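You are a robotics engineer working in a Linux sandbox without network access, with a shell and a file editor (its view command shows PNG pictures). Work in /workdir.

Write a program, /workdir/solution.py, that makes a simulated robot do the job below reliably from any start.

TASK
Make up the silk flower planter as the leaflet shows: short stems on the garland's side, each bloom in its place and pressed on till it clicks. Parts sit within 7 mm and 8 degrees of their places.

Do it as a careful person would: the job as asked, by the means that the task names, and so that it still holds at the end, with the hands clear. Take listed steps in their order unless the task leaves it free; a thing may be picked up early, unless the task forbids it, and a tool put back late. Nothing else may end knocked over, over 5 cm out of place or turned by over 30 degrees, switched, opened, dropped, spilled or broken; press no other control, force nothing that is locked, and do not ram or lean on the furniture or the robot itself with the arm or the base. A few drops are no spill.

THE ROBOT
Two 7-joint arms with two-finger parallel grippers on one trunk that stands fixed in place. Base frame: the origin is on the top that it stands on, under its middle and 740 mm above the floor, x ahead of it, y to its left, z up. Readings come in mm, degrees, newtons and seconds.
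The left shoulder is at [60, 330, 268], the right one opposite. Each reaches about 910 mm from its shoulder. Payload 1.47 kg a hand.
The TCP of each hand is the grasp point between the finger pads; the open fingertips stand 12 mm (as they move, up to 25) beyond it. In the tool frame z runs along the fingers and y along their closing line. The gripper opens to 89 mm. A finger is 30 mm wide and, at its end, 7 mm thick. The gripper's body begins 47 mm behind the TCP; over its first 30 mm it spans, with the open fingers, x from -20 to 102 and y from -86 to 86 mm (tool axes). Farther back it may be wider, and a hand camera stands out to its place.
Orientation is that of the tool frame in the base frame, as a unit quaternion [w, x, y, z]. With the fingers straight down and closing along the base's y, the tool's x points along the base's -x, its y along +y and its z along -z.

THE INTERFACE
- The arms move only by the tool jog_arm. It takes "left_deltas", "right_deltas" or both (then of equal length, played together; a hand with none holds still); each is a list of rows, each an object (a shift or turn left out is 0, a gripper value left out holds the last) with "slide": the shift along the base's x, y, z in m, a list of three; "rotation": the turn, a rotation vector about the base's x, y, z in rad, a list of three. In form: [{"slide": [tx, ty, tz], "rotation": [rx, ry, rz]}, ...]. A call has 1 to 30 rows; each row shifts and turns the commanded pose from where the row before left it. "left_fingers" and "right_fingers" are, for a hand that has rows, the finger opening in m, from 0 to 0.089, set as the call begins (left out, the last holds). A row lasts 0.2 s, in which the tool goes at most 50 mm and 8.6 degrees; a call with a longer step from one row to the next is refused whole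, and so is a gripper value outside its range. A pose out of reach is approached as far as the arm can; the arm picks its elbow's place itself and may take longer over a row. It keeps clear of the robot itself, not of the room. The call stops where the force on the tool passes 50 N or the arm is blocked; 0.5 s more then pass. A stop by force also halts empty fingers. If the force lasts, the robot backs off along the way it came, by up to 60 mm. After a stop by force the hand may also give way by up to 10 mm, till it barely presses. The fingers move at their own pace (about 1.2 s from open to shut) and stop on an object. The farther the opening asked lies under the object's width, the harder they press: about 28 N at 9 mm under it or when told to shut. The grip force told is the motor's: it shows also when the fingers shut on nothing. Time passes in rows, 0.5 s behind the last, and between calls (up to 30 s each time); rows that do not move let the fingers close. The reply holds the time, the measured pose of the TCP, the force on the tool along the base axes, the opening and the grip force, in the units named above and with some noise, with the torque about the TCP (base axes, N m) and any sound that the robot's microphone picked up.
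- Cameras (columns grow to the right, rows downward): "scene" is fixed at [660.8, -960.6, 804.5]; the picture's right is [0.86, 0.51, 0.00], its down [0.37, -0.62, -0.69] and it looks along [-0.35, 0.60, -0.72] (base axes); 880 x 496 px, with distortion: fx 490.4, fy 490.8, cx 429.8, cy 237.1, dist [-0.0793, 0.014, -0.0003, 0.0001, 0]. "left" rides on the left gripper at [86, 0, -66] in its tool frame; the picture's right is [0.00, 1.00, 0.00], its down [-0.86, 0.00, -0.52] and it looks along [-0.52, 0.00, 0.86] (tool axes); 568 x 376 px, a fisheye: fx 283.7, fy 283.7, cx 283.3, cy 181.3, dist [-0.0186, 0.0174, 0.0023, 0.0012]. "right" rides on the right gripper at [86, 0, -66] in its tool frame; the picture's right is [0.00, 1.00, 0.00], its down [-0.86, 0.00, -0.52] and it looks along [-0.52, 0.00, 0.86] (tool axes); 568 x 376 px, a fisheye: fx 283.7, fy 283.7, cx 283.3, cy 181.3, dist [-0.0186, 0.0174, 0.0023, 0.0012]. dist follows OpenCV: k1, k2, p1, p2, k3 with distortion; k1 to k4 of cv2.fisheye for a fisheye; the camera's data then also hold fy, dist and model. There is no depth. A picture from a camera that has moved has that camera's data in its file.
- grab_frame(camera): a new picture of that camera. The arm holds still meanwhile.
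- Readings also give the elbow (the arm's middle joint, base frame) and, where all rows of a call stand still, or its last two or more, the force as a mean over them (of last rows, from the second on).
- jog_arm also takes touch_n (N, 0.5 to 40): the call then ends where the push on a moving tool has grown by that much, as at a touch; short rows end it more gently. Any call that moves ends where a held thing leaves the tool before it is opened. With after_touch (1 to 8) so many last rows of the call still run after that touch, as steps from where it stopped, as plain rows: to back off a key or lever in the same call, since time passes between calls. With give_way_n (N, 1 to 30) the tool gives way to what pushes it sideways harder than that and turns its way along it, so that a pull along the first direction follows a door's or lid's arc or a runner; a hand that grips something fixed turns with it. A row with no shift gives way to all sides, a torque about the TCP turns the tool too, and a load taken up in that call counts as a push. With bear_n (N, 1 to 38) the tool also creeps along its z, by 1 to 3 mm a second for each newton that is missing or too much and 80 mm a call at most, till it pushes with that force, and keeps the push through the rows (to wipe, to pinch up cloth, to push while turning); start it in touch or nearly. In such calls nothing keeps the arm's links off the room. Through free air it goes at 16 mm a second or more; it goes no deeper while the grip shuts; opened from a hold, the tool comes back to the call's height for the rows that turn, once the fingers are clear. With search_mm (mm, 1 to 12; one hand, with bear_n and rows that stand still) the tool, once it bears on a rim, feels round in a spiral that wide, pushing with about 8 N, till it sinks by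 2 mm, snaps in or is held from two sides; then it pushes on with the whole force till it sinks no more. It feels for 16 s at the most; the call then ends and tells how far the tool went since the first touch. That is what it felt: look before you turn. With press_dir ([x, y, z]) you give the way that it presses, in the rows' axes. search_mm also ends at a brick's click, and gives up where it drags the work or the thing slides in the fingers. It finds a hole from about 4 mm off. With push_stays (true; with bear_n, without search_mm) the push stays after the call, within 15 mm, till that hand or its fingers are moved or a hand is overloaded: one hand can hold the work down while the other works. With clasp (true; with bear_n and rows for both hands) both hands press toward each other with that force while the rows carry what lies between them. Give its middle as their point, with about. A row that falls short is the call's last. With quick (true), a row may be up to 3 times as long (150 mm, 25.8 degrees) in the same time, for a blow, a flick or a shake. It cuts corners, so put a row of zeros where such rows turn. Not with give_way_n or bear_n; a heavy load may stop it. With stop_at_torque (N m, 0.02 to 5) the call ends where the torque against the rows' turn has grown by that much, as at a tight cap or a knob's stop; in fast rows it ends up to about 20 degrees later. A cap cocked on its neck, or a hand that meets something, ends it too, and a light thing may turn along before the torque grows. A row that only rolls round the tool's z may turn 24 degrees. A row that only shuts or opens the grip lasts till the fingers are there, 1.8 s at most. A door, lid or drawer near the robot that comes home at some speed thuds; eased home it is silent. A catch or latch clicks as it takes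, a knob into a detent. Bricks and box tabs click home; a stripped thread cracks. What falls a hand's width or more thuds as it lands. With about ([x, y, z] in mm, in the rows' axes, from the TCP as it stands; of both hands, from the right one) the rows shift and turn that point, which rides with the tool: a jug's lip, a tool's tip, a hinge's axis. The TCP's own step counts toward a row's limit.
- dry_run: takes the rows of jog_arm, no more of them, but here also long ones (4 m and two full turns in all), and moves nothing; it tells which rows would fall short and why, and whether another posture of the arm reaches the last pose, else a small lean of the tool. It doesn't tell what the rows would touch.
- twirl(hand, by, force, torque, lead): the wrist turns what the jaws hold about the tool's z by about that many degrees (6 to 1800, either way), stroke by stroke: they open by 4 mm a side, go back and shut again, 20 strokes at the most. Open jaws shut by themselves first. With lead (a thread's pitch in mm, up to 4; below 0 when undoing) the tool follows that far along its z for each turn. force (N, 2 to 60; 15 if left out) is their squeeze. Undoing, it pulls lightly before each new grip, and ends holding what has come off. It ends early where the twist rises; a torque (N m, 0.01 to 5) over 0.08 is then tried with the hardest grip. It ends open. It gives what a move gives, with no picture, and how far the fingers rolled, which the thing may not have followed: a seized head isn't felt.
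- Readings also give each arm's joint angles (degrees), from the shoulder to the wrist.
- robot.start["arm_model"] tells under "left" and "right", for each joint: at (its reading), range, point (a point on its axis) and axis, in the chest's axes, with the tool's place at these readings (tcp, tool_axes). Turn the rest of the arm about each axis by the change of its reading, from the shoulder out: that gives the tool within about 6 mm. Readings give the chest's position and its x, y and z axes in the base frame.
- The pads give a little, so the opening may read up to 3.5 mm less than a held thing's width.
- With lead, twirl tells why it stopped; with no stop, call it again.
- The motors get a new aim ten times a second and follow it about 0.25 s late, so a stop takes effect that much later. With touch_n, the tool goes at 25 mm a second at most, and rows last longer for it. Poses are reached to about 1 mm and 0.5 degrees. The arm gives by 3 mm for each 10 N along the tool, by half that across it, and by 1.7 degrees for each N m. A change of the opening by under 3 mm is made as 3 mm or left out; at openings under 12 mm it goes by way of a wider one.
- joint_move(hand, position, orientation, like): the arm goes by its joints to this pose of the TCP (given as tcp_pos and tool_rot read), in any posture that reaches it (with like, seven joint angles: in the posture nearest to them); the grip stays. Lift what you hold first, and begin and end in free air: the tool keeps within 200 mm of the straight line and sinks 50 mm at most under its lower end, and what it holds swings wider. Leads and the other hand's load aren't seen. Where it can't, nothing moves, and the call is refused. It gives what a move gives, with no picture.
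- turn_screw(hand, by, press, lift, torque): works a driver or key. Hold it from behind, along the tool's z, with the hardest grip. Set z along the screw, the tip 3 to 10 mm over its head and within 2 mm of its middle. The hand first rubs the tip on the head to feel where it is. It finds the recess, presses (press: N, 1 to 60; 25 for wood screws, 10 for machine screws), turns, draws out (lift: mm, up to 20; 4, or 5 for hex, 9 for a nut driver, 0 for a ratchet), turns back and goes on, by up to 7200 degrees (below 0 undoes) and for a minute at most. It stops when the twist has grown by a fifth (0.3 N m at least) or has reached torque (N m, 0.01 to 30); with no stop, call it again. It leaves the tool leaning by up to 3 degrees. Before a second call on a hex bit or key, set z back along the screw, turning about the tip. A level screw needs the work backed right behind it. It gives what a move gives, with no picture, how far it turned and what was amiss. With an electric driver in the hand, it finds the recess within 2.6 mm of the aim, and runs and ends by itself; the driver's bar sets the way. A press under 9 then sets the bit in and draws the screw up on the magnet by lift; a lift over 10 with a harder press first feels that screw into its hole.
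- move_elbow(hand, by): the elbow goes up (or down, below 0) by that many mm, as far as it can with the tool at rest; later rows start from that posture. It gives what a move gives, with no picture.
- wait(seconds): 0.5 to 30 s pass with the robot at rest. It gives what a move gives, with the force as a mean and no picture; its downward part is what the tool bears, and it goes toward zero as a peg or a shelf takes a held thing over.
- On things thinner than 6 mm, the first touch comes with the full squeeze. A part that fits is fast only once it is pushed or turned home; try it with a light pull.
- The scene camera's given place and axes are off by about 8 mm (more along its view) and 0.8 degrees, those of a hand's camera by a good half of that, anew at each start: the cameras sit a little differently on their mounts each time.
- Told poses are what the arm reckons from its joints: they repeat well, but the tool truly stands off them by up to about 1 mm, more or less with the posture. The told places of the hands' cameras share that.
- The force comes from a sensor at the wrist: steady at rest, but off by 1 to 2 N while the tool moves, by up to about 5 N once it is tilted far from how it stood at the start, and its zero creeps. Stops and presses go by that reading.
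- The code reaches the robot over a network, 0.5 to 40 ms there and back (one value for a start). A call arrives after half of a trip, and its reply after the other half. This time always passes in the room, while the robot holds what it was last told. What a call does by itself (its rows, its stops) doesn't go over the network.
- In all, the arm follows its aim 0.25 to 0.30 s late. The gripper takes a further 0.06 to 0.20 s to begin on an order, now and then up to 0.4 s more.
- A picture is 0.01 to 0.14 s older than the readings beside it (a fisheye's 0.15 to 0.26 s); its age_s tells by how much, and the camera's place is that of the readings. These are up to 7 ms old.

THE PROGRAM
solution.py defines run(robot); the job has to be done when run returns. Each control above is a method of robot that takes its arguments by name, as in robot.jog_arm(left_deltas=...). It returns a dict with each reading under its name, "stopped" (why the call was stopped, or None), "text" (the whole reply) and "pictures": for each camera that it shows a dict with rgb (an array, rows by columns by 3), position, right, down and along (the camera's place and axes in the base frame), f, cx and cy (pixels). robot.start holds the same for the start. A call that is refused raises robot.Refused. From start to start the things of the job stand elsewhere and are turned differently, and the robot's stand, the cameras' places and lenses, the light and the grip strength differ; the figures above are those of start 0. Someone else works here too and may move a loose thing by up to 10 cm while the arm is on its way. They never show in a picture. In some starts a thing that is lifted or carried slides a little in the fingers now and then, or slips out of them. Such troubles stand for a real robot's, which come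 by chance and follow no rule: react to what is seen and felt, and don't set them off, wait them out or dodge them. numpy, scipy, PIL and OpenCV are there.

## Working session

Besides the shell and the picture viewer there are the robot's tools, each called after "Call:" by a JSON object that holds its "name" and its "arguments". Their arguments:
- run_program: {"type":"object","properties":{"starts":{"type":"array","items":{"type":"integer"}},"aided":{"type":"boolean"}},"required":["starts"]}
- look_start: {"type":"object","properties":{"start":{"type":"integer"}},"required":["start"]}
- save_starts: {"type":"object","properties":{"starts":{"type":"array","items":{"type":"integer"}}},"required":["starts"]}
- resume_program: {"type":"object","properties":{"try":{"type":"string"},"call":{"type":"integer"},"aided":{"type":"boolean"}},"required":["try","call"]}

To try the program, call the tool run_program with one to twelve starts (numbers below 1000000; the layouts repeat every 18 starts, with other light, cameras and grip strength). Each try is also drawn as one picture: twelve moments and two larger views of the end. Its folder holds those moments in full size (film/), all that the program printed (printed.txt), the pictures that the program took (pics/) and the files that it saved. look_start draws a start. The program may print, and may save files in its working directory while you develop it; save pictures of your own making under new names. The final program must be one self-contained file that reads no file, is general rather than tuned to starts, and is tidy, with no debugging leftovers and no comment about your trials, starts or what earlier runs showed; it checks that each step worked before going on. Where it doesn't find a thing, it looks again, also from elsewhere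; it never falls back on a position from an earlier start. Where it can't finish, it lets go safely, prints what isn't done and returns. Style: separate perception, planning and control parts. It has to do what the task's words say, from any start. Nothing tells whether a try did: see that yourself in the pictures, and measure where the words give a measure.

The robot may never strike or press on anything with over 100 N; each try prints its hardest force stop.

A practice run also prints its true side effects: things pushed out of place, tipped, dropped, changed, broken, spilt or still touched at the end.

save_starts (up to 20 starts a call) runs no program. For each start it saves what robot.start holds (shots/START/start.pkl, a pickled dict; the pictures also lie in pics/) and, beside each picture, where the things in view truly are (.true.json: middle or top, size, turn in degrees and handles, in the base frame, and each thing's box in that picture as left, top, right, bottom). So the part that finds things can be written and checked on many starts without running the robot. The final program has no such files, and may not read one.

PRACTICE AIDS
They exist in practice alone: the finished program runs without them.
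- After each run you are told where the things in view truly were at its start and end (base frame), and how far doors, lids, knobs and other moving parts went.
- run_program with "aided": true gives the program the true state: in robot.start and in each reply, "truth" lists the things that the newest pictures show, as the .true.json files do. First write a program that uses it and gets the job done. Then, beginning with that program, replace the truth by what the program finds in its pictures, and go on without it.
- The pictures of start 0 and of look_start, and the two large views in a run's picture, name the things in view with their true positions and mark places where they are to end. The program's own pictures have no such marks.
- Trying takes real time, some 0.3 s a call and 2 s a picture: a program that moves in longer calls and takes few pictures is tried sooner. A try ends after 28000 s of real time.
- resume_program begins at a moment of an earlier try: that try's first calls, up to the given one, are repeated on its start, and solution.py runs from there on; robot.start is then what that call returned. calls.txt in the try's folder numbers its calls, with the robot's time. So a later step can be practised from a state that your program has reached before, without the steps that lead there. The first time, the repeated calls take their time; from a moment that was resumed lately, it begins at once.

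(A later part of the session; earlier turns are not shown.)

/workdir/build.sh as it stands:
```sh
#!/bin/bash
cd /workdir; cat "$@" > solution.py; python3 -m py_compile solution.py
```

```bash
cd /workdir && cat src/d_fit.py; sed -n 1,150p src/e_find.py
```

```text
RANGE = 640.0


def shown(views, points, walls=(), grow=0):
    """The colour classes that each view shows at the points, and within so many pixels of them."""
    table = np.zeros((len(views), *points.shape[:-1]), np.uint8)
    for row, view in zip(table, views):
        classes = view.classes
        for axis in (0, 1):
            classes = np.bitwise_or.reduce([np.roll(classes, by, axis) for by in range(-grow, grow + 1)])
        row[...] = view.read(classes * (view.classes > 0), view.pixels(points)) * (norm(points - view.pose.p) < RANGE)
        if walls:
            row[row > 0] *= ~view.behind(points[row > 0], walls)
    return table


def votes(classes, colours, against=BACKGROUND):
    """For each point, how many views show one of the colours there and how many show that it isn't."""
    return (classes & colours > 0).sum(0), ((classes & colours == 0) & (classes & against > 0)).sum(0)


def silhouette(eye, pieces, spacing):
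    """Points along the joint outline of convex pieces (each given by its corners) as seen from the eye,
    the ways that lead out of it there, and the number of each point's piece."""
    middle = np.vstack(pieces).mean(0)
    frame = Pose(eye, axes_from(middle - eye, (0.48, 0.6, 0.64)))
    if min(frame.into(corners)[:, 2].min() for corners in pieces) < 10:
        return np.zeros((0, 3)), np.zeros((0, 3)), np.zeros(0, int)

    def flattened(points):
        local = frame.into(points)
        return local[:, :2] / local[:, 2:] * norm(middle - eye)

    rows, rims = [], []
    for number, corners in enumerate(pieces):
        flat = flattened(corners)
        ring = cv2.convexHull(flat.astype(np.float32), returnPoints=False)[:, 0]
        ring = np.append(ring, ring[0])
        travelled = np.concatenate([[0], np.cumsum(norm(np.diff(flat[ring], axis=0)) + 1e-6)])
        at = np.interp(np.arange(spacing / 2, travelled[-1], spacing), travelled, np.arange(len(ring)))
        a, b = corners[ring[at.astype(int)]], corners[ring[at.astype(int) + 1]]
        rows.append(np.column_stack([a + (at % 1)[:, None] * (b - a), b - a, np.full(len(at), number)]))
        rims.append(flat[ring])
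    rows = np.vstack(rows)
    points, numbers = rows[:, :3], rows[:, 6].astype(int)
    normals = unit(np.cross(rows[:, 3:6], points - eye))
    beside, outer = flattened(points + 1.5 * normals), np.ones(len(points), bool)
    for rim in rims:
        run, offset = np.diff(rim, axis=0), beside[:, None] - rim[:-1]
        outer &= np.any(run[:, 0] * offset[..., 1] < run[:, 1] * offset[..., 0], 1)
    return points[outer], normals[outer], numbers[outer]


def edges(view, points, normals, colours, reach):
    """How far out along the normals the colours end (nan where they don't), and the size of a pixel there."""
    pixel = norm(points - view.pose.p) / view.focal[0]
    half = int(min(2 * reach / pixel.min(), 60)) + 7
    offsets = np.arange(-half, half + 1) * pixel[:, None] / 2
    pixels = view.pixels(points[:, None] + offsets[..., None] * normals[:, None])
    classes = view.read(view.classes, pixels)
    inside = classes & colours[:, None] > 0
    outside = (classes > 0) & ~inside
    k = np.arange(3, 2 * half - 4)
    ends = inside[:, k] & inside[:, k - 2] & ~inside[:, k + 1] & outside[:, k + 2] & outside[:, k + 4]
    at = k[np.argmin(np.where(ends, np.abs(k - half), np.inf), 1)]
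    rows = np.arange(len(points))[:, None]
    profile = view.colours(pixels[rows, at[:, None] + np.arange(-3, 5)])
    contrast = profile[:, :1] - profile[:, -1:]
    share = ((profile - profile[:, -1:]) * contrast).sum(-1) / ((contrast ** 2).sum(-1) + 1e-6)
    found = offsets[rows[:, 0], at] + (np.clip(share, 0, 1).sum(1) - 3.5) * pixel / 2
    return np.where(ends.any(1), found, np.nan), pixel


def outline_offsets(thing, views, walls, reach):
    """Rows of point, normal, offset of the edge found there, and its uncertainty, over all outlines in view."""
    solids, colours, exactness = zip(*thing.pieces())
    pieces, colours, exactness = [solid.corners() for solid in solids], np.array(colours), np.array(exactness)
    probes = np.vstack([corners[::max(len(corners) // 8, 1)] for corners in pieces] + [thing.middle])
    rows = [np.zeros((0, 8))]
    for view in views:
        if norm(thing.middle - view.pose.p) > RANGE or not view.read(view.classes, view.pixels(probes)).any():
            continue
        spacing = 8.0 if isinstance(thing, Crate) else min(norm(thing.middle - view.pose.p) / 75, 2.5)
        points, normals, numbers = silhouette(view.pose.p, pieces, spacing)
        clear = ~view.behind(points, walls)
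        for out in (-1.5, 2.5):
            clear &= view.read(view.classes, view.pixels(points + out * normals)) > 0
        if clear.any():
            points, normals, numbers = points[clear], normals[clear], numbers[clear]
            offsets, pixel = edges(view, points, normals, colours[numbers], reach)
            rows.append(np.column_stack([points, normals, offsets, np.hypot(exactness[numbers], 0.5 * pixel)]))
    return np.vstack(rows)


ON_TABLE = (20, 20, 1e-3, 1e-3, 1e-3, 10)
ANYHOW = (10, 10, 10, 15, 15, 15)


def effects(rows, pose):
    """How far the outline's points move out for each mm and degree that it is moved along and about the pose's axes."""
    points, normals = rows[:, :3], rows[:, 3:6]
    return np.column_stack([normals @ pose.R, np.radians(np.cross(points - pose.p, normals) @ pose.R)])


def robust_step(J, offsets, sigma, reach, doubt, moved):
    """The step that explains most of the offsets, for unknowns that have already been moved within their doubt."""
    prior, step = np.diag(1.0 / np.square(doubt)), np.zeros(len(doubt))
    for tolerance in (reach / 2, reach / 3, reach / 5, reach / 8):
        weights = 0.2 / sigma ** 2 / (1 + ((offsets - J @ step) / np.maximum(1.5 * sigma, tolerance)) ** 2)
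        step = np.linalg.solve(J.T * weights @ J + prior, J.T @ (weights * offsets) - prior @ moved)
    return step


def fit(thing, views, walls=(), doubt=ANYHOW, pivot=None, reaches=(8, 5, 3, 2)):
    """The thing moved till its outlines meet the edges in the pictures, and the share of them that then do.

    Its place is in doubt by so many mm and degrees along and about the pivot's axes. Blur may make it look
    thicker or thinner all round, which is fitted along with them."""
    pivot = pivot or Pose(thing.middle)
    moved, share = np.zeros(7), 0.0
    for reach in reaches:
        now = pivot.nudged(moved[:6])
        rows = outline_offsets(thing.placed(now * pivot.inverse()), views, walls, reach)
        found = rows[np.isfinite(rows[:, 6])]
        if len(found) < 12:
            return thing, 0.0
        J = np.column_stack([effects(found, now), np.ones(len(found))])
        offsets, sigma = found[:, 6] - moved[6], found[:, 7]
        step = robust_step(J, offsets, sigma, reach, [*doubt, 0.3], moved)
        moved += step
        left = offsets - J @ step + moved[6] - np.clip(moved[6], -0.5, 0.5)
        share = (np.abs(left) < 2.5 * sigma).sum() / (len(rows) + 10)
    return thing.placed(pivot.nudged(moved[:6]) * pivot.inverse()), share


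def fit_camera(views, things):
    """Correct the views' camera by the outlines of things whose places are known. Returns how many points tell."""
    camera, found = views[0].camera, []
    doubt = np.concatenate([camera.DOUBT] + [(0.8, 0.8, 0.8, 0.5, 0.5, 0.5)] * len(things))
    for reach in (12, 7, 4, 2.5):
        blocks, found = [], []
        for (number, thing), view in itertools.product(enumerate(things, 1), views):
            walls = [wall for crate in things if isinstance(crate, Crate) and crate is not thing
                     for wall in crate.walls()]
            rows = outline_offsets(thing, [view], walls, reach)
            found.append(rows[np.isfinite(rows[:, 6])])
            blocks.append(np.zeros((len(found[-1]), len(doubt))))
            blocks[-1][:, :6] = -effects(found[-1], view.pose)
            blocks[-1][:, 6 * number:6 * number + 6] = effects(found[-1], Pose(thing.middle))
        found, moved = np.vstack(found), np.pad(camera.correction, (0, len(doubt) - 6))
        step = robust_step(np.vstack(blocks), found[:, 6], found[:, 7], reach, doubt, moved)
        camera.correct(camera.correction + step[:6])
    return len(found)


def rectangle_matches(evidence, step, inside, outside, yaws):
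    """The best places (score, cell, yaw) for a rectangle on evidence of 1 with its rim on evidence of -1."""
    radius = int(np.abs(outside).max() * 1.25 / step) + 2
    offsets = grid(*[np.arange(-radius, radius + 1) * step] * 2, [0])[:, :, 0]
    scores = []
    for yaw in yaws:
        x, y, _ = np.moveaxis(offsets @ turn(UP, yaw), -1, 0)
        within, rim = ((x > x0) & (x < x1) & (y > y0) & (y < y1) for x0, x1, y0, y1 in (inside, outside))
        kernel = within / within.sum() - (rim & ~within) / (rim & ~within).sum()
        scores.append(cv2.filter2D(evidence, -1, kernel / 2, borderType=cv2.BORDER_CONSTANT))
    best = np.max(scores, 0)
    peaks = np.argwhere((best == ndimage.maximum_filter(best, 17)) & (best > 0.4))
    matches = [(best[i, j], (i, j), yaws[np.argmax([score[i, j] for score in scores])]) for i, j in peaks]
    return sorted(matches, reverse=True)[:3]


def find_crate(kind, views, table, walls=(), floor=0.0, least=0.95):
    """A crate, by its outline in the views laid together at the height of its top; None if it isn't seen."""
    if kind == "leaflet":
        height, x, yaws = 0.0, LEAFLET[0] / 2, range(-90, 90, 3)
        inside, outside = (-x, x, 0, 60), (-x - 25, x + 25, -25, 60)
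    else:
        height, x, y, yaws = floor + SIZES[kind][2], SIZES[kind][0] / 2, SIZES[kind][1] / 2, range(0, 180, 3)
        inside, outside = (-x, x, -y, y), (-x - 14, x + 14, -y - 14, y + 14)
    cells = table.points(5.0, [height])[:, :, 0]
    yes, no = votes(shown(views, cells, walls), {"planter": WHITE, "holder": OLIVE}.get(kind, COLOURS[kind]),
                    TABLE if kind == "planter" else BACKGROUND)
    found = []
    for score, cell, yaw in rectangle_matches((yes - 3 * no) / np.maximum(yes + 3 * no, 1), 5.0, inside, outside, yaws):
        crate = Crate(kind, Pose(level(cells[cell]) + floor * UP, table.frame.R @ turn(UP, yaw)), floor > 0)
        crate, share = fit(crate, views, walls, ON_TABLE, reaches=(12, 6, 3))
        found.append((score + share, crate))
    worth, crate = max(found, key=lambda pair: pair[0], default=(0, None))
    return crate if worth > least else None


def find_holes(view, holder, reach):
    """The holder's empty holes that show in the view: their numbers and pixels."""
    numbers, pixels = [], []
    offsets = grid(*[np.arange(-reach - 9, reach + 9.1, 0.5)] * 2, [0])[:, :, 0] @ holder.pose.R.T
    for number, hole in enumerate(holder.pose.out(HOLES)):
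        sight = view.pose.p - hole
        if norm(sight) > 520 or angle_between(sight, holder.pose.R[:, 2]) > 66:
            continue
        patch = view.pixels(hole + offsets)
        light, classes = view.colours(patch)[..., 1], view.read(view.classes, patch)
        if (classes == OLIVE).mean() < 0.3:
            continue
        top = ndimage.grey_closing(ndimage.gaussian_filter(light, 1.5), 35) + 1
        blobs, count = ndimage.label(light < 0.55 * top)
        spots = []
        for label in range(1, count + 1):
            blob = blobs == label
            if not 30 < blob.sum() / 4 < 95:
                continue
            reach_out = ndimage.distance_transform_edt(~blob) / 2
            rim = (reach_out > 2.5) & (reach_out < 4)
            darkness = np.clip(0.85 - light / top, 0, 0.55) * (reach_out < 2)
            centre = np.tensordot(darkness, offsets, 2) / darkness.sum()
            is_round = norm(offsets[blob] - centre).max() < 6.5
            if is_round and (classes[rim] == OLIVE).mean() > 0.75 and norm(centre) < reach:
                spots.append(centre)
        if spots:
            numbers.append(number)
            pixels.append(view.pixels(hole + min(spots, key=norm)))
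    return numbers, np.array(pixels)


def fit_holes(holder, views, cameras=(), reach=6.0, doubt=ON_TABLE):
    """The holder placed by its holes, and how many were seen. The cameras named are corrected along with it."""
    sightings = [(view, *find_holes(view, holder, reach)) for view in views]
    sightings = [sighting for sighting in sightings if sighting[1]]
    count = sum(len(numbers) for _, numbers, _ in sightings)
    if not count:
        return holder, count
    top = Pose(SIZES["holder"][2] * UP)
    scale = np.concatenate([doubt] + [camera.DOUBT for camera in cameras])

    def pose_for(six):
        return (holder.pose * top).nudged(six) * top.inverse()

    def misses(x):
        corrections = dict(zip(cameras, (x * scale)[6:].reshape(-1, 6)))
        rows = [x]
        for view, numbers, pixels in sightings:
            eye = view.told.nudged(corrections.get(view.camera, view.camera.correction))
            holes = pose_for((x * scale)[:6]).out(HOLES[numbers])
            sigma = 0.15 + 0.25 * view.focal[0] / norm(holes - eye.p)
            rows.append(((view.pixels(holes, eye) - pixels) / sigma[:, None]).ravel())
        return np.concatenate(rows)

    start = np.concatenate([np.zeros(6)] + [camera.correction for camera in cameras]) / scale
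    found = optimize.least_squares(misses, start, loss="soft_l1", f_scale=2.0).x * scale
    for camera, correction in zip(cameras, found[6:].reshape(-1, 6)):
        camera.correct(correction)
    return replace(holder, pose=pose_for(found[:6])), count


def fit_rim(planter, views):
    """The planter placed by the bright top of its walls."""
    x, y, z = np.array(SIZES["planter"]) * [0.5, 0.5, 1] - [PLANTER_WALL / 2, PLANTER_WALL / 2, 0]
    marks = [(side * np.array([a, b, 0]) + z * UP, side * np.array(out)) for side in (-1, 1) for a, b, out in
             [(a, y, (0, 1, 0)) for a in np.linspace(8 - x, x - 8, 40)]
             + [(x, b, (1, 0, 0)) for b in np.linspace(8 - y, y - 8, 16)]]
    points, normals = np.array(marks, float).transpose(1, 0, 2)
    step, half = 0.25, int(PLANTER_WALL / 2 / 0.25)
    offsets = np.arange(-16, 16.1, step)
    response = np.zeros((len(points), len(offsets)))
    for view in views:
        pixels = view.pixels(planter.pose.out(points[:, None] + offsets[:, None] * normals[:, None]))
        slope = ndimage.gaussian_filter1d(np.log(view.colours(pixels)[..., 0] + 6), 3, order=1)
        slope *= ndimage.minimum_filter1d(view.read(view.classes, pixels), 13) > 0
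        response += np.roll(np.maximum(slope, 0), half, 1) + np.roll(np.maximum(-slope, 0), -half, 1)
    effect = np.column_stack([normals[:, :2], np.radians(np.cross(points, normals)[:, 2])])
    best = np.zeros(3)
    for spread in (1.0, 0.15):
        moves = best + spread * grid(*[np.linspace(-reach, reach, 17) for reach in (5, 5, 2)]).reshape(-1, 3)
        cells = np.rint((moves @ effect.T - offsets[0]) / step).astype(int)
        best = moves[np.argmax(response[np.arange(len(points)), cells].sum(1) - 1e-3 * norm(moves) ** 2)]
    return Crate("planter", planter.pose * upright((*best[:2], 0), best[2]))


def garland_shares(planter, views, walls):
    """For the planter's -y and +y wall, the share of it that is painted blue; nan where no view shows it well."""
    shares = []
    for side in (-1, 1):
        face = grid(np.arange(-90, 90), [side * (SIZES["planter"][1] / 2 + 0.3)], np.arange(12, 46))
        points = planter.pose.out(face.reshape(-1, 3))
        seen = []
        for view in views:
            pixels = view.pixels(points)
            clear = (view.read(view.classes, pixels) & (TABLE | PALE | PURPLE) > 0) & ~view.behind(points, walls)
            sight = view.pose.p - points.mean(0)
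            if clear.mean() > 0.5 and norm(sight) < 420 and angle_between(sight, side * planter.pose.R[:, 1]) < 62:
                blue = view.read(view.tint[..., 1], pixels)[clear]
                seen.append((blue > np.median(blue) + 0.2).mean())
        shares.append(np.mean(seen) if seen else np.nan)
    return shares


def presence(thing, views, walls):
    """From -1 where the views show a thing not to be there to 1 where they show its colour; 0 if they don't tell."""
    against = TABLE if isinstance(thing, Crate) else BACKGROUND
    yes, no = votes(shown(views, thing.probes(), walls, grow=2), COLOURS[thing.kind], against)
    return (yes.sum() - no.sum()) / (yes.sum() + no.sum() + 6)


class Hull:
    """The space over the table that no view shows to be empty, colour by colour, apart from what is known."""
    COARSE, FINE = 9.0, 3.0

    def __init__(self, views, table, crates, known):
        self.views, self.table = views, table
        self.walls = [wall for crate in crates for wall in crate.walls()]
        self.pale = [crate.box for crate in crates if crate.kind in ("planter", "leaflet")]
        self.solids = [solid for crate in crates for solid in crate.solids()] + known
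        cells = table.points(self.COARSE, np.arange(self.COARSE / 2, 200, self.COARSE)).reshape(-1, 3)
        self.cells = cells[table.holds(cells, 10)]
        self.classes = shown(views, self.cells, grow=4)

    def _kept(self, points, colours, grow):
        classes = shown(self.views, points, self.walls, grow)
        if colours == WHITE:
            for row, view in zip(classes, self.views):
                eye = view.pose.p
                ground = eye + (points - eye) * (eye[2] / np.maximum(eye[2] - points[:, 2:], 1))
                pale = [np.isfinite(box.crossed(eye, points)) for box in self.pale] + [~self.table.holds(ground, 25)]
                row[np.any(pale, 0) & (row & WHITE > 0)] = 0
        yes, no = votes(classes, colours)
        return points[(yes >= 2) & (yes >= 4 * no + 1)]

    def points(self, colours):
        yes, no = votes(self.classes, colours, TABLE)
        cells = self.cells[(yes >= 2) & (yes > 2 * no)]
        cells = self._kept(cells[clearance(self.solids, cells, 0.0) > -2], colours, 4)
        within = self.FINE * grid(*[(-1, 0, 1)] * 3).reshape(-1, 3) @ self.table.frame.R.T
        points = (cells[:, None] + within).reshape(-1, 3)
        return self._kept(points[clearance(self.solids, points, 0.0) > 2.5], colours, 0)


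def longest_line(points):
    """A point on, and the way of, the longest unbroken straight row of the points, and that row's points."""
    a = points[RANDOM.integers(len(points), size=4000)]
    b = points[RANDOM.integers(len(points), size=4000)]
    pairs = np.flatnonzero((norm(a - b) > 30) & (norm(a - b) < 170))[:700]
    best = (0, None)
    for start, way in zip(a[pairs], unit(b - a)[pairs]):
        along = (points - start) @ way
        close = (norm(points - start - along[:, None] * way) < 3.5) & (np.abs(along) < 190)
        filled = np.bincount(((along[close] + 190) / 5).astype(int), minlength=77)
        gains = np.cumsum(np.where(filled > 0, 1 + 0.03 * np.minimum(filled, 6), -0.8))
        end = np.argmax(gains - np.minimum.accumulate(gains))
        begin = np.argmin(gains[:end + 1])
        if gains[end] - gains[begin] > best[0]:
            best = gains[end] - gains[begin], close & (along + 190 > 5 * begin + 5) & (along + 190 < 5 * end + 5)
    return points[best[1]] if best[0] > 11 else None


def stems_on_line(middle, line, views, walls, kinds):
    """The stems along a line whose length and leaves suit the pictures best, each with its worth."""
    options = []
    for way in (line, -line):
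        spots = middle + np.arange(-230.0, 230.0)[:, None] * way
        yes, no = votes(shown(views, spots, walls, grow=1), GREEN)
        green = np.cumsum(np.where(spots[:, 2] < -3, -3, (yes - 2 * no) / np.maximum(yes + 2 * no, 2)))
        ring = 9 * heading(np.arange(0, 360, 30.0)) @ axes_from(way, (0.36, 0.48, 0.8)).T
        yes, no = votes(shown(views, spots[:, None] + ring, walls), GREEN)
        leafy = np.cumsum(np.minimum((yes > no).mean(1), 0.4))
        for kind in kinds:
            length = STEM_LENGTH[kind]
            feet = np.arange(int(232 - length), 229)
            ends = feet + int(length)
            floating = np.minimum(spots[feet, 2], spots[ends, 2]) > 42
            worth = (green[ends] - green[feet]) / 124 + (leafy[ends - 42] - leafy[ends - 60]) / 40 - 0.2 * floating
            peaks = np.flatnonzero(worth == ndimage.maximum_filter1d(worth, 13))
            options += [(worth[k], Part(kind, spots[feet[k]], way)) for k in peaks]
    options.sort(key=lambda option: -option[0])
    return [option for option in options[:5] if option[0] > options[0][0] - 0.3]


def best_stem(middle, line, views, walls, kinds=tuple(STEM_LENGTH)):
    """The stem that fits best along a line, the share of its outline that is seen, and its worth.

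    A fit that leaves the line gives a better line, along which the ends are sought again."""
    for _ in range(3):
        options = [(*fit(stem, views, walls, reaches=(6, 4, 2)), worth)
                   for worth, stem in stems_on_line(middle, line, views, walls, kinds)]
        stem, share, worth = max(options, key=lambda option: 1.5 * option[1] + option[2])
        if share < 0.15 or norm(np.cross([stem.foot - middle, stem.tip - middle], line)).max() < 2:
            break
        middle, line = stem.middle, stem.axis
    return stem.placed(Pose(max(2.8 - stem.foot[2], 0) * UP)), share, worth


def stem_at(place, views, walls):
    """The stem in a hole, where it may also stand too high or upside down, and the share of its outline in view."""
    rivals = [place, Part(place.kind, place.tip, -UP)] + [place.placed(Pose(rise * UP)) for rise in (12, 22, 32)]
    return max((fit(stem, views, walls, (2, 2, 2, 1.2, 1.2, 1e-3), Pose(place.at(HOLE_DEPTH)), reaches=(6, 4, 2))
                for stem in rivals), key=lambda found: found[1])


def find_stems(hull):
    """The stems, the surest first."""
    points, found = hull.points(GREEN), []
    for _ in range(18):
        row = longest_line(points) if len(points) > 20 else None
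        if row is None:
            break
        line = np.linalg.svd(row - row.mean(0), full_matrices=False)[2][0]
        stem, share, worth = best_stem(row.mean(0), line, hull.views, hull.walls)
        taken = clearance([solid for _, seen in found for solid in seen.solids()], stem.probes(), 0.0)
        if share > 0.3 and share + worth > 1.0 and (taken < 3).mean() < 0.45:
            found.append((share, stem))
            points = points[clearance(stem.solids(), points, 0.0) > 4]
        points = points[cdist(points, row).min(1) > (2 if share > 0.3 else 6)]
    return [stem for _, stem in sorted(found, key=lambda pair: -pair[0])]


SHIFT_ONLY = (10, 10, 15, 1e-3, 1e-3, 1e-3)
SLIDE_ONLY = (10, 10, 0.3, 1e-3, 1e-3, 1e-3)


def find_blooms(hull, kind):
    """The blooms of one colour."""
    points, blooms = hull.points(COLOURS[kind]), []
    for _ in range(4):
        if len(points) < 250:
            break
        tries = points[RANDOM.integers(len(points), size=200)]
        middle = tries[np.argmax((cdist(tries, points) < 20).sum(1))]
        for _ in range(4):
            middle = points[norm(points - middle) < 26].mean(0)
        bloom, share = fit(Part(kind, middle - BLOOM_WAIST * UP, UP), hull.views, hull.walls, SHIFT_ONLY)
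        filled = (norm(points - bloom.middle) < 24).sum() > 350
        if share > 0.4 and filled and all(norm(bloom.middle - seen.middle) > 30 for seen in blooms):
            blooms.append(bloom)
        points = points[norm(points - middle) > 30]
    return blooms


def socket_evidence(middle, axes, views, walls):
    """For each axis that a bloom with this middle may have, how well the views show its socket there."""
    sockets = middle - axes * (BLOOM_WAIST - 4.5)
    probes = sockets[:, None] + 2.5 * grid(*[(-1, 1)] * 3).reshape(-1, 3)
    evidence = np.zeros(len(axes))
    for view, classes in zip(views, shown(views, probes, walls)):
        sight = unit(probes - view.pose.p)
        beyond = np.maximum(((probes - middle) * sight).sum(-1, keepdims=True), 0)
        bare = norm(probes - beyond * sight - middle) > BLOOM_WIDTH / 2 - 3
        evidence += (np.where(classes & (GREEN | OLIVE) > 0, 1.0, -0.7 * (classes > 0)) * bare).mean(1)
    return evidence


def study_bloom(bloom, views, walls, ground):
    """The bloom with its lean, which its socket and its height give away, and the share of its outline that is seen.

    It most likely rests on the ground, but may also lie on something else."""
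```

```bash
cd /workdir && cat src/p_grasp.py
```

```text
@dataclass
class Hold:
    """A way to grip: the thing as it then lies in the tool frame, the opening to come with and the one to ask."""
    load: object
    opening: float
    squeeze: float
    cost: float

    def tool_poses(self, thing):
        own = self.load.frames()[0].inverse()
        return [frame * own for frame in thing.frames()]

    def reach_down(self):
        """How much of a stem stands out beyond the fingers, toward its foot."""
        return ((np.array([(x, 0, fingertip(7)) for x in (-FINGER_HALF_WIDTH, FINGER_HALF_WIDTH)]) - self.load.foot)
                @ self.load.axis).min()


def holder_holds(holder, mounting):
    """The holder hangs by the middle of its upper edges, with the tool upright or slanted along it.

    To be mounted, it must be held by its top."""
    families = []
    rolls = [roll for roll in ((0,) if mounting else (0, 90, -90, 180)) if abs(abs(roll) - holder.lean) < 70]
    for roll, slant in itertools.product(rolls, (0, -13, 13, -25, 25)):
        width, height = np.roll(SIZES["holder"][1:], roll // 90)
        axes = turn((0, 1, 0), slant + 180)
        corner = np.array([-FINGER_HALF_WIDTH * np.sign(axes[0, 2] * abs(slant)), 0, fingertip(width)])
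        families.append([])
        for depth, play in itertools.product((24, 13.5), (20, 12)):
            top = Pose(corner * [0.3, 1, 1] + (depth + 0.7 * corner[0] * axes[0, 2]) * axes[:, 2], axes)
            load = Crate("holder", top * Pose(-(height + SIZES["holder"][2]) / 2 * UP)).rolled(roll)
            families[-1].append(Hold(load, width + play, width - 10, abs(slant) + 20 - play + 2.5 * (24 - depth)))
    return families


def stem_holds(stem, mounting):
    """Stems are held in a corner of the pads, under the leaves or else over them. Above 0, the slant turns the foot
    toward the camera. The bite is how far the corner reaches past the stem. A standing stem turns its leaves aside."""
    slants = (45, 55, 36, 65) if mounting else (90, -90, 70, -115, 45, -135)
    bites = (10, 8, 6, 4.5, 3.3) if mounting else (10, 8, 6, 4.5, 3.3, 2.4)
    if stem.kind == "short":
        spans = {52: 0, 108: 70}
    else:
        spans = {76: 0, 64: 8, 90: 12, 103: 25, **({} if mounting else {48: 40, 163: 70})}
    families, pads = [], hand_spheres(8)
    for top, slant in itertools.product(spans, slants):
        axis, inward = turn((0, 1, 0), slant) @ -UP, np.sign(slant) * turn((0, 1, 0), slant)[:, 0]
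        corner = np.array([-FINGER_HALF_WIDTH * np.sign(inward[0] + 1e-9 * slant), 0, fingertip(7)])
        families.append([])
        for bite, opening in itertools.product(bites, (26, 17)):
            along = top - min(bite * abs(axis[2] / axis[0]), 14) if abs(slant) <= 90 else top - 22
            load = Part(stem.kind, corner + bite * inward - along * axis, axis)
            cost = spans[top] + 10 * slants.index(slant) + 200 / bite - 20 + 1.5 * (26 - opening)
            if stem.lean < 45 or clearance([load.leaves()], pads[:, :3], pads[:, 3]).min() > -3.5:
                families[-1].append(Hold(load, opening, 0, cost))
    return [family for family in families if family]


def bloom_holds(bloom, mounting):
    """Blooms are held by their waist near a corner of the pads, with the socket slanted toward the camera.

    One that is upside down is best held from far aside, so that it can be laid on its side. One that lies in a corner
    may have to be taken askew, between its face and its socket."""
    families, leans = [], [(slant, 0) for slant in (30, 37, 22, 44, 12)]
    if bloom.overturned:
        leans = [] if mounting else [(slant, 0) for slant in (-141, 116, -146, 165, 145, -165)]
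    elif not mounting:
        leans += [(slant, 0) for slant in (60, -15, 80, -40)]
        askew = [*itertools.product((50, 75, 25, -35), (-25, 25)), *itertools.product((15, 40, -20, 65), (-48, 48)),
                 *itertools.product((25, 0.1, -25), (-60, 60))]
        leans += askew * bool(bloom.lean > 25)
    for number, (slant, skew) in enumerate(leans):
        axis = turn((0, 1, 0), slant) @ turn((1, 0, 0), skew) @ -UP
        families.append([])
        for inset, opening in itertools.product((11, 7), (62, 53)):
            point = np.array([(inset - FINGER_HALF_WIDTH) * np.sign(slant), 0, fingertip(BLOOM_WIDTH) - inset])
            cost = 5 * min(number, 9) + abs(skew) + 3 * (11 - inset) + 1.5 * (62 - opening)
            families[-1].append(Hold(Part(bloom.kind, point - BLOOM_WAIST * axis, axis), opening, 33, cost))
    return families


def holds(thing, mounting):
    """Families of holds that turn the arm alike, the best first."""
    ways = holder_holds if thing.kind == "holder" else stem_holds if thing.is_stem else bloom_holds
    families = [sorted(family, key=lambda hold: hold.cost) for family in ways(thing, mounting)]
    return sorted(families, key=lambda family: family[0].cost)


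@dataclass
class Visit:
    """Straight moves at a thing or its place. The open fingers go between goal and aside; the load goes between
    goal, above and aloft. The posture is that in which the arm begins them."""
    goal: Pose
    aside: Pose
    above: Pose
    aloft: Pose
    cost: float
    posture: np.ndarray = None

    def path(self, picking):
        return [self.aside, self.goal, self.above, self.aloft][::1 if picking else -1]


@dataclass
class Transfer:
    hand: str
    hold: Hold
    thing: object
    place: object
    pick: Visit
    put: Visit
    mounting: bool

    @property
    def grip_cost(self):
        return self.hold.cost + self.pick.cost

    @property
    def cost(self):
        return self.grip_cost + self.put.cost


HOVER = 65.0
LEAST_GAP, TIGHT_GAP, GOOD_GAP, TABLE_GAP = 1.0, 3.0, 12.0, 1.2


def grasp_gaps(room, centres, radii):
    """Like clearance, but foliage counts as a tight fit even some way into it."""
    leaves = clearance([solid for solid in room if isinstance(solid, Foliage)], centres, radii)
    rest = clearance([solid for solid in room if not isinstance(solid, Foliage)], centres, radii)
    return np.minimum(rest, np.maximum(leaves, TIGHT_GAP + 0.25 * (leaves - TIGHT_GAP)))


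def sweep(room, spheres, poses, shifts):
    """For straight ways that begin at the poses, the gap of each sphere at each step."""
    centres = carried(spheres, np.array([pose.R for pose in poses]), np.array([pose.p for pose in poses]))
    return grasp_gaps(room, centres + np.multiply.outer(np.linspace(0, 1, 6), shifts)[:, :, None], spheres[:, 3])


def tightness(gaps):
    """The cost of sweeps; infinite where they come too near."""
    each = gaps.min(0)
    least = each.min(1)
    costs = 1.5 * norm(np.maximum(GOOD_GAP - each, 0)) + 25 * np.maximum(TIGHT_GAP - least, 0)
    return np.where(least > LEAST_GAP, costs, np.inf)


def ways_out(room, spheres, poses, ways):
    """For each pose, the shift along the best of its ways that leads into free air, and its cost."""
    shifts = HOVER * unit([np.broadcast_to(way, (len(poses), 3)) for way in ways])
    sweeps = [sweep(room, spheres, poses, shift) for shift in shifts]
    costs = np.array([tightness(gaps) + 2 * np.maximum(TRAVEL_GAP - gaps[-1].min(1), 0) + 2 * k
                      for k, gaps in enumerate(sweeps)])
    return shifts[costs.argmin(0), np.arange(len(poses))], costs.min(0)


def free_goals(room, spheres, goals):
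    centres = carried(spheres, np.array([goal.R for goal in goals]), np.array([goal.p for goal in goals]))
    above = np.flatnonzero((centres[..., 2] - spheres[:, 3]).min(1) > TABLE_GAP)
    gaps = grasp_gaps(room, centres[above], spheres[:, 3]).min(1)
    return [goals[k] for k in above[gaps > LEAST_GAP]]


def visits(room, hold, thing, rise):
    """The visits at which the gripper stays clear of the room (less the table). The load is free so high above.

    A stem may graze what it lies against."""
    spheres = hand_spheres(hold.opening)
    goals = free_goals(room + KEEP_OUT, spheres, hold.tool_poses(thing))
    if not goals:
        return []
    back, aboves = -np.array([goal.R[:, 2] for goal in goals]), [goal.shifted(rise * UP) for goal in goals]
    if thing.kind in STEM_LENGTH:
        ways = [level(back), level(back) + 0.2 * UP] if thing.lean < 45 else [UP, back + UP]
    elif thing.kind in BLOOMS:
        ways = [back, thing.axis if thing.lean < 60 else UP, level(back) + 0.3 * UP]
    else:
        ways = [[UP - goal.R[2, 1] * goal.R[:, 1] for goal in goals]]
    asides, open_costs = ways_out(room + KEEP_OUT, spheres, goals, ways)
    load, at_rest = hold.load.spheres(), thing.spheres()
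    if thing.kind in STEM_LENGTH:
        load[:, 3] -= np.maximum(TIGHT_GAP - clearance(room, at_rest[:, :3], at_rest[:, 3]), 0)
    loaded = np.vstack([hand_spheres(hold.squeeze + 9), load])
    alofts, load_costs = ways_out(room, loaded, aboves, [UP, back + UP, level(back) + 0.3 * UP])
    costs = open_costs + 0.5 * load_costs
    if thing.kind in STEM_LENGTH and thing.lean > 45:
        costs += 60 * np.abs([goal.R[2, 1] for goal in goals])
    return [Visit(goal, goal.shifted(aside), above, above.shifted(aloft), cost)
            for goal, aside, above, aloft, cost in zip(goals, asides, aboves, alofts, costs) if np.isfinite(cost)]


def best_visit(space, here, options, picking):
    """The visit that the arm can make most easily, with its posture; None if it can make none."""
    if not options:
        return None
    options = sorted(options, key=lambda visit: visit.cost)[::len(options) // 25 + 1]
    index, q, slack = postures(space, [visit.path(picking)[0] for visit in options], max(16, 300 // len(options)), here)
    costs = (np.array([options[k].cost for k in index]) + 0.5 * strain(q) + 0.08 * effort(q, here)
             + np.maximum(15 - slack, 0))
    for k in np.argsort(costs)[:24]:
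        if follow(space, q[k], options[index[k]].path(picking)[1:]) is not None:
            return replace(options[index[k]], cost=costs[k], posture=q[k])
    return None


def sunk(thing):
    """How far a thing has to rise to be out of the planter or a hole, or off a stem's pin."""
    if thing.kind == "holder":
        return max(SIZES["planter"][2] - thing.box.bounds[0][2], 15.0)
    if thing.kind in STEM_LENGTH:
        tops = np.array([SIZES["block"][2], SIZES["holder"][2] + PLANTER_FLOOR]) - thing.foot[2]
        return tops[int(thing.foot[2] > 15)] if thing.lean < 45 else 20.0
    return PIN + 1


def drop_point(hold, place):
    """Where the load is let go. What goes into something goes as far down as the fingers allow, and sinks the rest.
    What is to come to rest on another side is turned far enough to tip the rest of the way."""
    if place.kind in BLOOMS:
        if place.lean < 45 or place.overturned:
            return place
        tipping = turn(np.cross(UP, place.axis), 76 - place.lean)
        return place.placed(Pose().turned(tipping, place.middle).shifted(5.5 * UP))
    if place.kind in STEM_LENGTH and place.lean < 45:
        return place.placed(Pose(max(HOLE_DEPTH + 3.5 - hold.reach_down(), 0) * UP))
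    if place.kind == "holder" and abs(place.pose.R[2] @ hold.load.pose.R[2]) < 0.5:
        corners, along = place.box.corners(), place.pose.R[:, 0]
        return place.placed(Pose().turned(turn(along, 31), corners[np.argmin(corners @ (np.cross(UP, along) + UP))]))
    spheres, floor = hand_spheres(hold.opening), SIZES["planter"][2] if place.kind == "holder" and place.seated else 0.0
    lowest = max((pose.out(spheres[:, :3])[:, 2] - spheres[:, 3]).min() for pose in hold.tool_poses(place))
    return place.placed(Pose(max(floor + 2.5 - lowest, 0.5) * UP))


def put_visits(room, hold, place):
    drop = drop_point(hold, place)
    return visits(room, hold, drop, sunk(drop) + 14)


def wary(visit, misses):
    """The visit, at a higher cost if grips like its own have failed."""
    alike = sum(np.all(np.array(visit.goal.gap(miss)) < (7, 20)) for miss in misses)
    return replace(visit, cost=visit.cost + 45 * alike)


def plan_transfer(space, here, room, thing, place, mounting, misses):
    """The best way for this arm to take the thing to the place; None if there is none."""
    best = None
    for family in holds(thing, mounting):
        if best and family[0].cost > best.cost - 25:
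            break
        options = []
        for hold in family:
            if len(options) == 3:
                break
            picks = [wary(visit, misses) for visit in visits(room, hold, thing, sunk(thing) + 14)]
            puts = put_visits(room, hold, place) if picks else []
            if puts:
                options.append((hold.cost + min(v.cost for v in picks) + min(v.cost for v in puts), hold, picks, puts))
        for _, hold, picks, puts in sorted(options, key=lambda option: option[0])[:2]:
            pick = best_visit(space.opened(hold.opening), here, picks, picking=True)
            put = pick and best_visit(space.opened(hold.opening), pick.posture, puts, picking=False)
            if put:
                plan = Transfer(space.arm.hand, hold, thing, place, pick, put, mounting)
                best = min(best or plan, plan, key=lambda plan: plan.cost)
                break
    return best


@dataclass
class Entry:
    """The holder leaning into the planter by one corner, which lies toward its end and its side."""
    goal: Pose
    corner: np.ndarray
    end: np.ndarray
    side: np.ndarray
    DIP, PLAY, STANDOFF = 7.0, 2.0, 5.0

    def leans(self):
        """Corner down, long edge down, and level."""
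        roll = turn(np.cross(UP, self.side), 12)
        return turn(np.cross(UP, self.end), 4) @ roll, roll, np.eye(3)

    def first_offset(self):
        return (SIZES["planter"][2] - self.corner[2] - self.DIP) * UP - self.STANDOFF * (self.end + self.side)

    def pose(self, lean, offset):
        return self.goal.turned(lean, self.corner).shifted(offset)


def best_entry(space, here, goal, holder):
    """The corner that leaves the gripper most room; the goal is the tool's pose at which the holder is let go."""
    options = []
    for signs in itertools.product((1, -1), repeat=2):
        corner = holder.pose.out(np.array([*signs, 0]) * SIZES["holder"] / 2)
        entry = Entry(goal, corner, *(sign * axis for sign, axis in zip(signs, holder.pose.R.T)))
        pose = entry.pose(entry.leans()[0], entry.first_offset())
        path = follow(space, here, [pose])
        if path is not None:
            options.append((space.tool_gap(pose.p[None], pose.R[None])[0] - 0.1 * strain(path[-1])[0], entry))
    if not options:
        raise Trouble("the arm can't lean the holder into the planter")
    return max(options, key=lambda option: option[0])[1]


def covering(thing, parts):
    """The stems that lie across a thing."""
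    if thing.kind == "holder":
        return [part for part in parts if thing.box.distance(part.probes() - 12 * UP).min() < 0]
    line = thing.at(np.linspace(0, thing.length, 40))
    above = []
    for stem in parts:
        if stem is not thing and stem.is_stem:
            points = stem.at(np.linspace(0, stem.length, 60))
            over = (cdist(level(line), level(points)) < (5 if thing.is_stem else 18)) & (points[:, 2] > line[:, 2:] + 2)
            above += [stem] * bool(over.any())
    return above


def resting_leans(thing):
    """How a thing may be set down, the best first: an overturned one is righted in steps, or else moved as it is."""
    if thing.kind == "holder":
        return [90 * (thing.lean > 135)]
    if thing.is_stem:
        return [90]
    return [ON_ITS_SIDE, UPSIDE_DOWN] if thing.overturned else [UPRIGHT] + [ON_ITS_SIDE] * bool(thing.lean > 25)


def resting_ways(kind, lean, spot, outward):
    """The ways in which a thing can rest at a spot, each with its cost for an arm that comes along this bearing."""
    ways = []
    for yaw in range(-180, 180, 45):
        if kind == "holder":
            crate = Crate(kind, upright(spot, outward + yaw)).rolled(lean)
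            ways.append((RANDOM.uniform(0, 20), crate.placed(Pose(-crate.box.bounds[0][2] * UP))))
        elif kind in STEM_LENGTH:
            axis = unit(heading(outward + 180 + yaw) + 18 / (STEM_LENGTH[kind] - 42) * UP)
            stem = Part(kind, spot - level(axis) * STEM_LENGTH[kind] / 2 + 3 * UP, axis)
            ways.append((0.2 * max(abs(yaw) - 60, 0), stem))
        elif lean == ON_ITS_SIDE or not yaw:
            axis = turn(heading(outward + 90 + yaw), lean) @ UP
            bloom = Part(kind, spot + BLOOM_RESTS[lean] * UP - BLOOM_WAIST * axis, axis)
            ways.append((RANDOM.uniform(0, 20) + 0.1 * abs(yaw), bloom))
    return ways


def resting_places(scene, thing, shoulder):
    """Places on bare table at which a thing could be set down, the handiest for an arm first."""
    spots = scene.table.points(45.0).reshape(-1, 3)
    handy = (np.abs(norm(spots - level(shoulder)) - 440) < 230) & (spots[:, 0] > 100)
    spots = spots[scene.table.holds(spots, 110) & handy]
    room, places = scene.room([thing]) + scene.fixtures, []
    spots = spots[clearance(room, spots + 15 * UP, 0.0) > 40]
    costs = (0.1 * np.abs(norm(spots - level(shoulder)) - 470) + 0.08 * norm(spots - thing.middle)
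             - 0.3 * clearance(room, spots + 15 * UP, 70.0))
    for lean, count in zip(resting_leans(thing), (8, 4)):
        options = [(cost + more, place) for cost, spot in zip(costs, spots)
                   for more, place in resting_ways(thing.kind, lean, spot, bearing(spot - shoulder))]
        chosen = []
        for _, place in sorted(options, key=lambda option: option[0]):
            spheres = place.spheres()
            if (clearance(room, spheres[:, :3], spheres[:, 3]).min() > 28
                    and all(norm(place.middle - seen.middle) > 40 for seen in chosen)):
                bare, pale = votes(shown(scene.views, level(spheres[:, :3]), scene.walls()), TABLE, PALE)
                chosen += [place] * bool((bare > pale).mean() > 0.9)
                if len(chosen) == count:
                    break
        places += chosen
    return places


class Planner:
    """Chooses the arm, the thing and the way. The stations map each hand, the likelier first, to its space and joints;
    the misses are the tool poses of grips that have failed."""
    EASY, HARD = 85.0, 150.0

    def __init__(self, scene, stations, misses):
        self.scene, self.stations, self.misses = scene, stations, misses

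    def transfer(self, hand, thing, place, mounting, without=()):
        room = self.scene.room([thing, *without])
        space, here = self.stations[hand]
        if norm([thing.middle, place.middle] - space.arm.shoulder).max() > 950:
            return None
        return plan_transfer(space.among(room + [TABLE_TOP]), here, room, thing, place, mounting, self.misses)

    def direct(self, things, place, without=()):
        """The best way to bring one of the things to the place. A change of arms counts against it."""
        best, least = None, np.inf
        for number, hand in enumerate(self.stations):
            for thing in things if least > self.EASY + 40 * number else []:
                plan = self.transfer(hand, thing, place, True, without)
                if plan and plan.cost + 35 * number < least:
                    best, least = plan, plan.cost + 35 * number
                if least < self.EASY:
                    break
        return best

    def aside(self, thing, place=None):
        """A way to set a thing down where it is free, and from where it can be brought to the place, if given."""
        shoulders = [space.arm.shoulder for space, _ in self.stations.values()]
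        shoulder = min(shoulders, key=lambda p: norm(p - (place or thing).middle))
        for spot in resting_places(self.scene, thing, shoulder) if self.can_take(thing) else []:
            plans = [plan for hand in self.stations if (plan := self.transfer(hand, thing, spot, False))]
            onward = plans and place and self.direct([spot], place, [thing])
            if plans and (not place or onward and onward.grip_cost < self.EASY):
                return min(plans, key=lambda plan: plan.cost)
        return None

    def can_take(self, thing, without=()):
        room = self.scene.room([thing, *without])
        for family in holds(thing, False):
            options = [visit for hold in family[-3:] for visit in visits(room, hold, thing, sunk(thing) + 14)]
            if any(best_visit(space.among(room + [TABLE_TOP]), here, options, picking=True)
                   for space, here in self.stations.values()):
                return True
        return False

    def blockers(self, thing):
        """The parts that keep a thing from being taken, the worst first."""
        gaps = {part: cdist(part.probes(), thing.probes()).min() for part in self.scene.loose if part is not thing}
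        near = [part for part in sorted(gaps, key=gaps.get)[:3] if gaps[part] < 120]
        if self.can_take(thing) or not self.can_take(thing, near):
            return []
        return sorted(near, key=lambda part: not self.can_take(thing, [part]))

    def next_move(self, kind, place):
        """A transfer to the place or else one that prepares it: of a part to a handier spot, or out of the way.

        None if there is none."""
        loose = self.scene.loose
        needed = [solid for solid in place.solids() if not isinstance(solid, Foliage)]
        for part in loose:
            if min(solid.distance(part.probes()).min() for solid in needed) < 4:
                return part.kind == kind and self.direct([part], place) or self.aside(part)
        things = [self.scene.holder] if kind == "holder" else [part for part in loose if part.kind == kind]
        free = [thing for thing in things if not covering(thing, loose)]
        plan = self.direct(free, place)
        if plan and (plan.cost < self.HARD or plan.grip_cost < self.EASY):
            return plan
        for thing in free:
            detour = self.aside(thing, place)
            if detour and (not plan or detour.pick.cost < plan.pick.cost - 15):
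                return detour
        if plan:
            return plan
        for thing in things:
            for part in covering(thing, loose) or self.blockers(thing) + [thing]:
                detour = not covering(part, loose) and self.aside(part)
                if detour:
                    return detour
        return None
```

```bash
cd /workdir && cat src/k_kin.py src/l_body.py; ./build.sh src/*.py; python3 -m pyflakes solution.py 2>&1 | head; awk 'length>120' solution.py | wc -l
```

```text
# ======================================================================================
# Planning
# ======================================================================================

class Kinematics:
    """One arm's joints. All methods work on many postures at once (rows of seven degrees)."""

    def __init__(self, model, chest):
        self.low, self.high = np.array(model["range"], float).T
        frame = Pose(chest)
        self.points, self.axes = [], []
        for point, axis, at in zip(model["point"], model["axis"], model["at"]):
            self.points.append(frame.out(point))
            self.axes.append(frame.R @ unit(axis))
            frame = frame * Pose().turned(turn(axis, -at), np.array(point))
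        self.points, self.axes = np.array(self.points), np.array(self.axes)
        tool_axes = Rotation.from_matrix(np.array(model["tool_axes"]).T).as_matrix()
        self.tool = frame * Pose(model["tcp"], tool_axes)
        self.shoulder = self.points[0]
        self._cross = np.array([np.cross(np.eye(3), a) for a in self.axes])

    def links(self, q):
        """Turn and shift of the foot and the seven links from the posture with all joints at 0."""
        q = np.radians(np.atleast_2d(q))
        R = np.empty((len(q), 8, 3, 3))
        t = np.zeros((len(q), 8, 3))
        R[:, 0] = np.eye(3)
        sin, versine = np.sin(q)[..., None, None], 1 - np.cos(q)[..., None, None]
        joint = np.eye(3) + sin * self._cross + versine * (self._cross @ self._cross)
        for i in range(7):
            R[:, i + 1] = R[:, i] @ joint[:, i]
            t[:, i + 1] = t[:, i] + (R[:, i] - R[:, i + 1]) @ self.points[i]
        return R, t

    def tool_poses(self, R, t):
        return t[:, 7] + R[:, 7] @ self.tool.p, R[:, 7] @ self.tool.R

    def pose(self, q):
        p, R = self.tool_poses(*self.links(q))
        return Pose(p[0], R[0])

    def room(self, q):
        """Degrees to the nearest end of a joint's range."""
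        return np.minimum(q - self.low, self.high - q).min(-1)

    def solve(self, p, R, seeds, steps=30, centring=0.0):
        """Postures near the seeds that put the tool at places p with axes R, and which of them do."""
        q = np.array(seeds, float)
        lever = 250.0
        middle, half = (self.low + self.high) / 2, (self.high - self.low) / 2
        for step in range(steps + 1):
            link_R, link_t = self.links(q)
            tool_p, tool_R = self.tool_poses(link_R, link_t)
            spin = Rotation.from_matrix(R @ tool_R.transpose(0, 2, 1)).as_rotvec()
            error = np.concatenate([(p - tool_p) / lever, spin], 1)
            size = norm(error)
            if step == steps or (not centring and size.max() < 2e-4):
                break
            axes = np.einsum("nkij,kj->nki", link_R[:, :7], self.axes)
            points = np.einsum("nkij,kj->nki", link_R[:, :7], self.points) + link_t[:, :7]
            Jt = np.concatenate([np.cross(axes, tool_p[:, None] - points) / lever, axes], 2)
            J = Jt.transpose(0, 2, 1)
            pull = -centring * ((q - middle) / half) ** 3 * (step < steps - 6)
            damping = (1e-5 + 0.05 * np.minimum(size, 1) ** 2)[:, None, None] * np.eye(6)
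            wanted = error[..., None] - J @ pull[..., None]
            move = (Jt @ np.linalg.solve(J @ Jt + damping, wanted))[..., 0] + pull
            move *= np.minimum(1, 0.6 / np.maximum(np.abs(move).max(1, keepdims=True), 1e-9))
            q = np.clip(q + np.degrees(move), self.low, self.high)
        return q, size < 2e-3


def mirrored(spheres, signs):
    return np.vstack([spheres, spheres * [*signs, 1]])


# The right arm's foot and first six links, from the shoulder, with all joints at 0. The left is its mirror image.
LINK_SPHERES = [
    beads((0, 0, -250, 52), (0, 0, -130, 50)),
    beads((0, 0, -90, 50), (0, 0, 0, 52)),
    beads((0, 82, 0, 54), (0, 78, 85, 48), (0, 0, 110, 50), (0, 0, 170, 47)),
    beads((0, 0, 205, 47), (52, 0, 293, 52)),
    beads((52, -82, 293, 52), (-20, -75, 355, 46), (-25, 0, 385, 46), (-25, 0, 440, 44)),
    beads((-25, 0, 470, 43), (-25, -50, 530, 38), (-25, -58, 635, 42)),
    beads((-25, 12, 635, 44), (-101, 0, 630, 44), (-101, 0, 700, 41)),
]
BACK_OF_HAND = np.vstack([
    beads((0, 0, -175, 40), (0, 0, -150, 39)),
    mirrored(beads((0, 16, -125, 37), (2, 22, -95, 31), (4, 28, -70, 26)), (1, -1, 1)),
    beads((4, -40, -59, 13), (4, 40, -59, 13), spacing=1.6),
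    mirrored(beads((-10, -40, -56, 11), (-10, 40, -56, 11), spacing=1.3) - [4, 0, 0, 0], (-1, 1, 1)) + [4, 0, 0, 0],
    mirrored(beads((-45, 7, -110, 17), (-45, 7, -92, 17), spacing=1.2), (1, -1, 1)),
    beads((42, 0, -118, 9), (76, 0, -94, 9), spacing=1.6),
    [(91, 0, -81, 20), (0, -44, -166, 12), (0, 44, -166, 12)],
])
FINGER_HALF_WIDTH = 15.5


def fingertip(opening):
    """How far the fingertips stand beyond the TCP."""
    return np.sqrt(55.0 ** 2 - (opening / 2 - 9) ** 2) - 30


def hand_spheres(opening):
    """The gripper at this opening as spheres in the tool frame."""
    y, tip = opening / 2, fingertip(opening)
    pad = [(x, y + 3.3, tip - z, 3.5) for x in np.linspace(-12.3, 12.3, 5) for z in np.linspace(3.3, 36, 6)]
    crank = np.interp(opening, (0, 44, 89), (44, 62, 78)), np.interp(opening, (0, 8, 44, 89), (-43, -45, -51, -70))
    finger = np.vstack([
        pad,
        [(x, y + thick, tip - 0.3, 0.3)
         for x in (0.3 - FINGER_HALF_WIDTH, FINGER_HALF_WIDTH - 0.3) for thick in (0.3, 6.2)],
        beads((0, y + 6, tip - 15, 8), (0, y + 6, tip - 36, 8), spacing=1.3),
        mirrored(beads((7, y + 11, tip - 45, 8), (7, 20, -75, 8), spacing=2.0)[:3], (-1, 1, 1)),
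        beads((0, y + 19, tip - 53, 8), (0, *crank, 8), (0, 46, crank[1] - 14, 8), spacing=9),
        [(0, (y + 19 + crank[0]) / 2, (tip - 53 + crank[1]) / 2, 8)],
    ])
    return np.vstack([BACK_OF_HAND, mirrored(finger, (1, -1, 1))])


python3.13: No module named pyflakes
0
```

```bash
cd /workdir && cp -r src src_bak9 && ./build.sh src/*.py && wc -l solution.py && grep -nE "open\(|pickle|truth|import " solution.py; md5sum solution.py
```

```text
2931 solution.py
6:import copy
7:import itertools
8:import weakref
9:from collections import Counter
10:from dataclasses import dataclass, field, replace
12:import cv2
13:import numpy as np
14:from scipy import ndimage, optimize
15:from scipy.spatial.distance import cdist
16:from scipy.spatial.transform import Rotation
5e89c380f781d07b21b405afac70a221  solution.py
```

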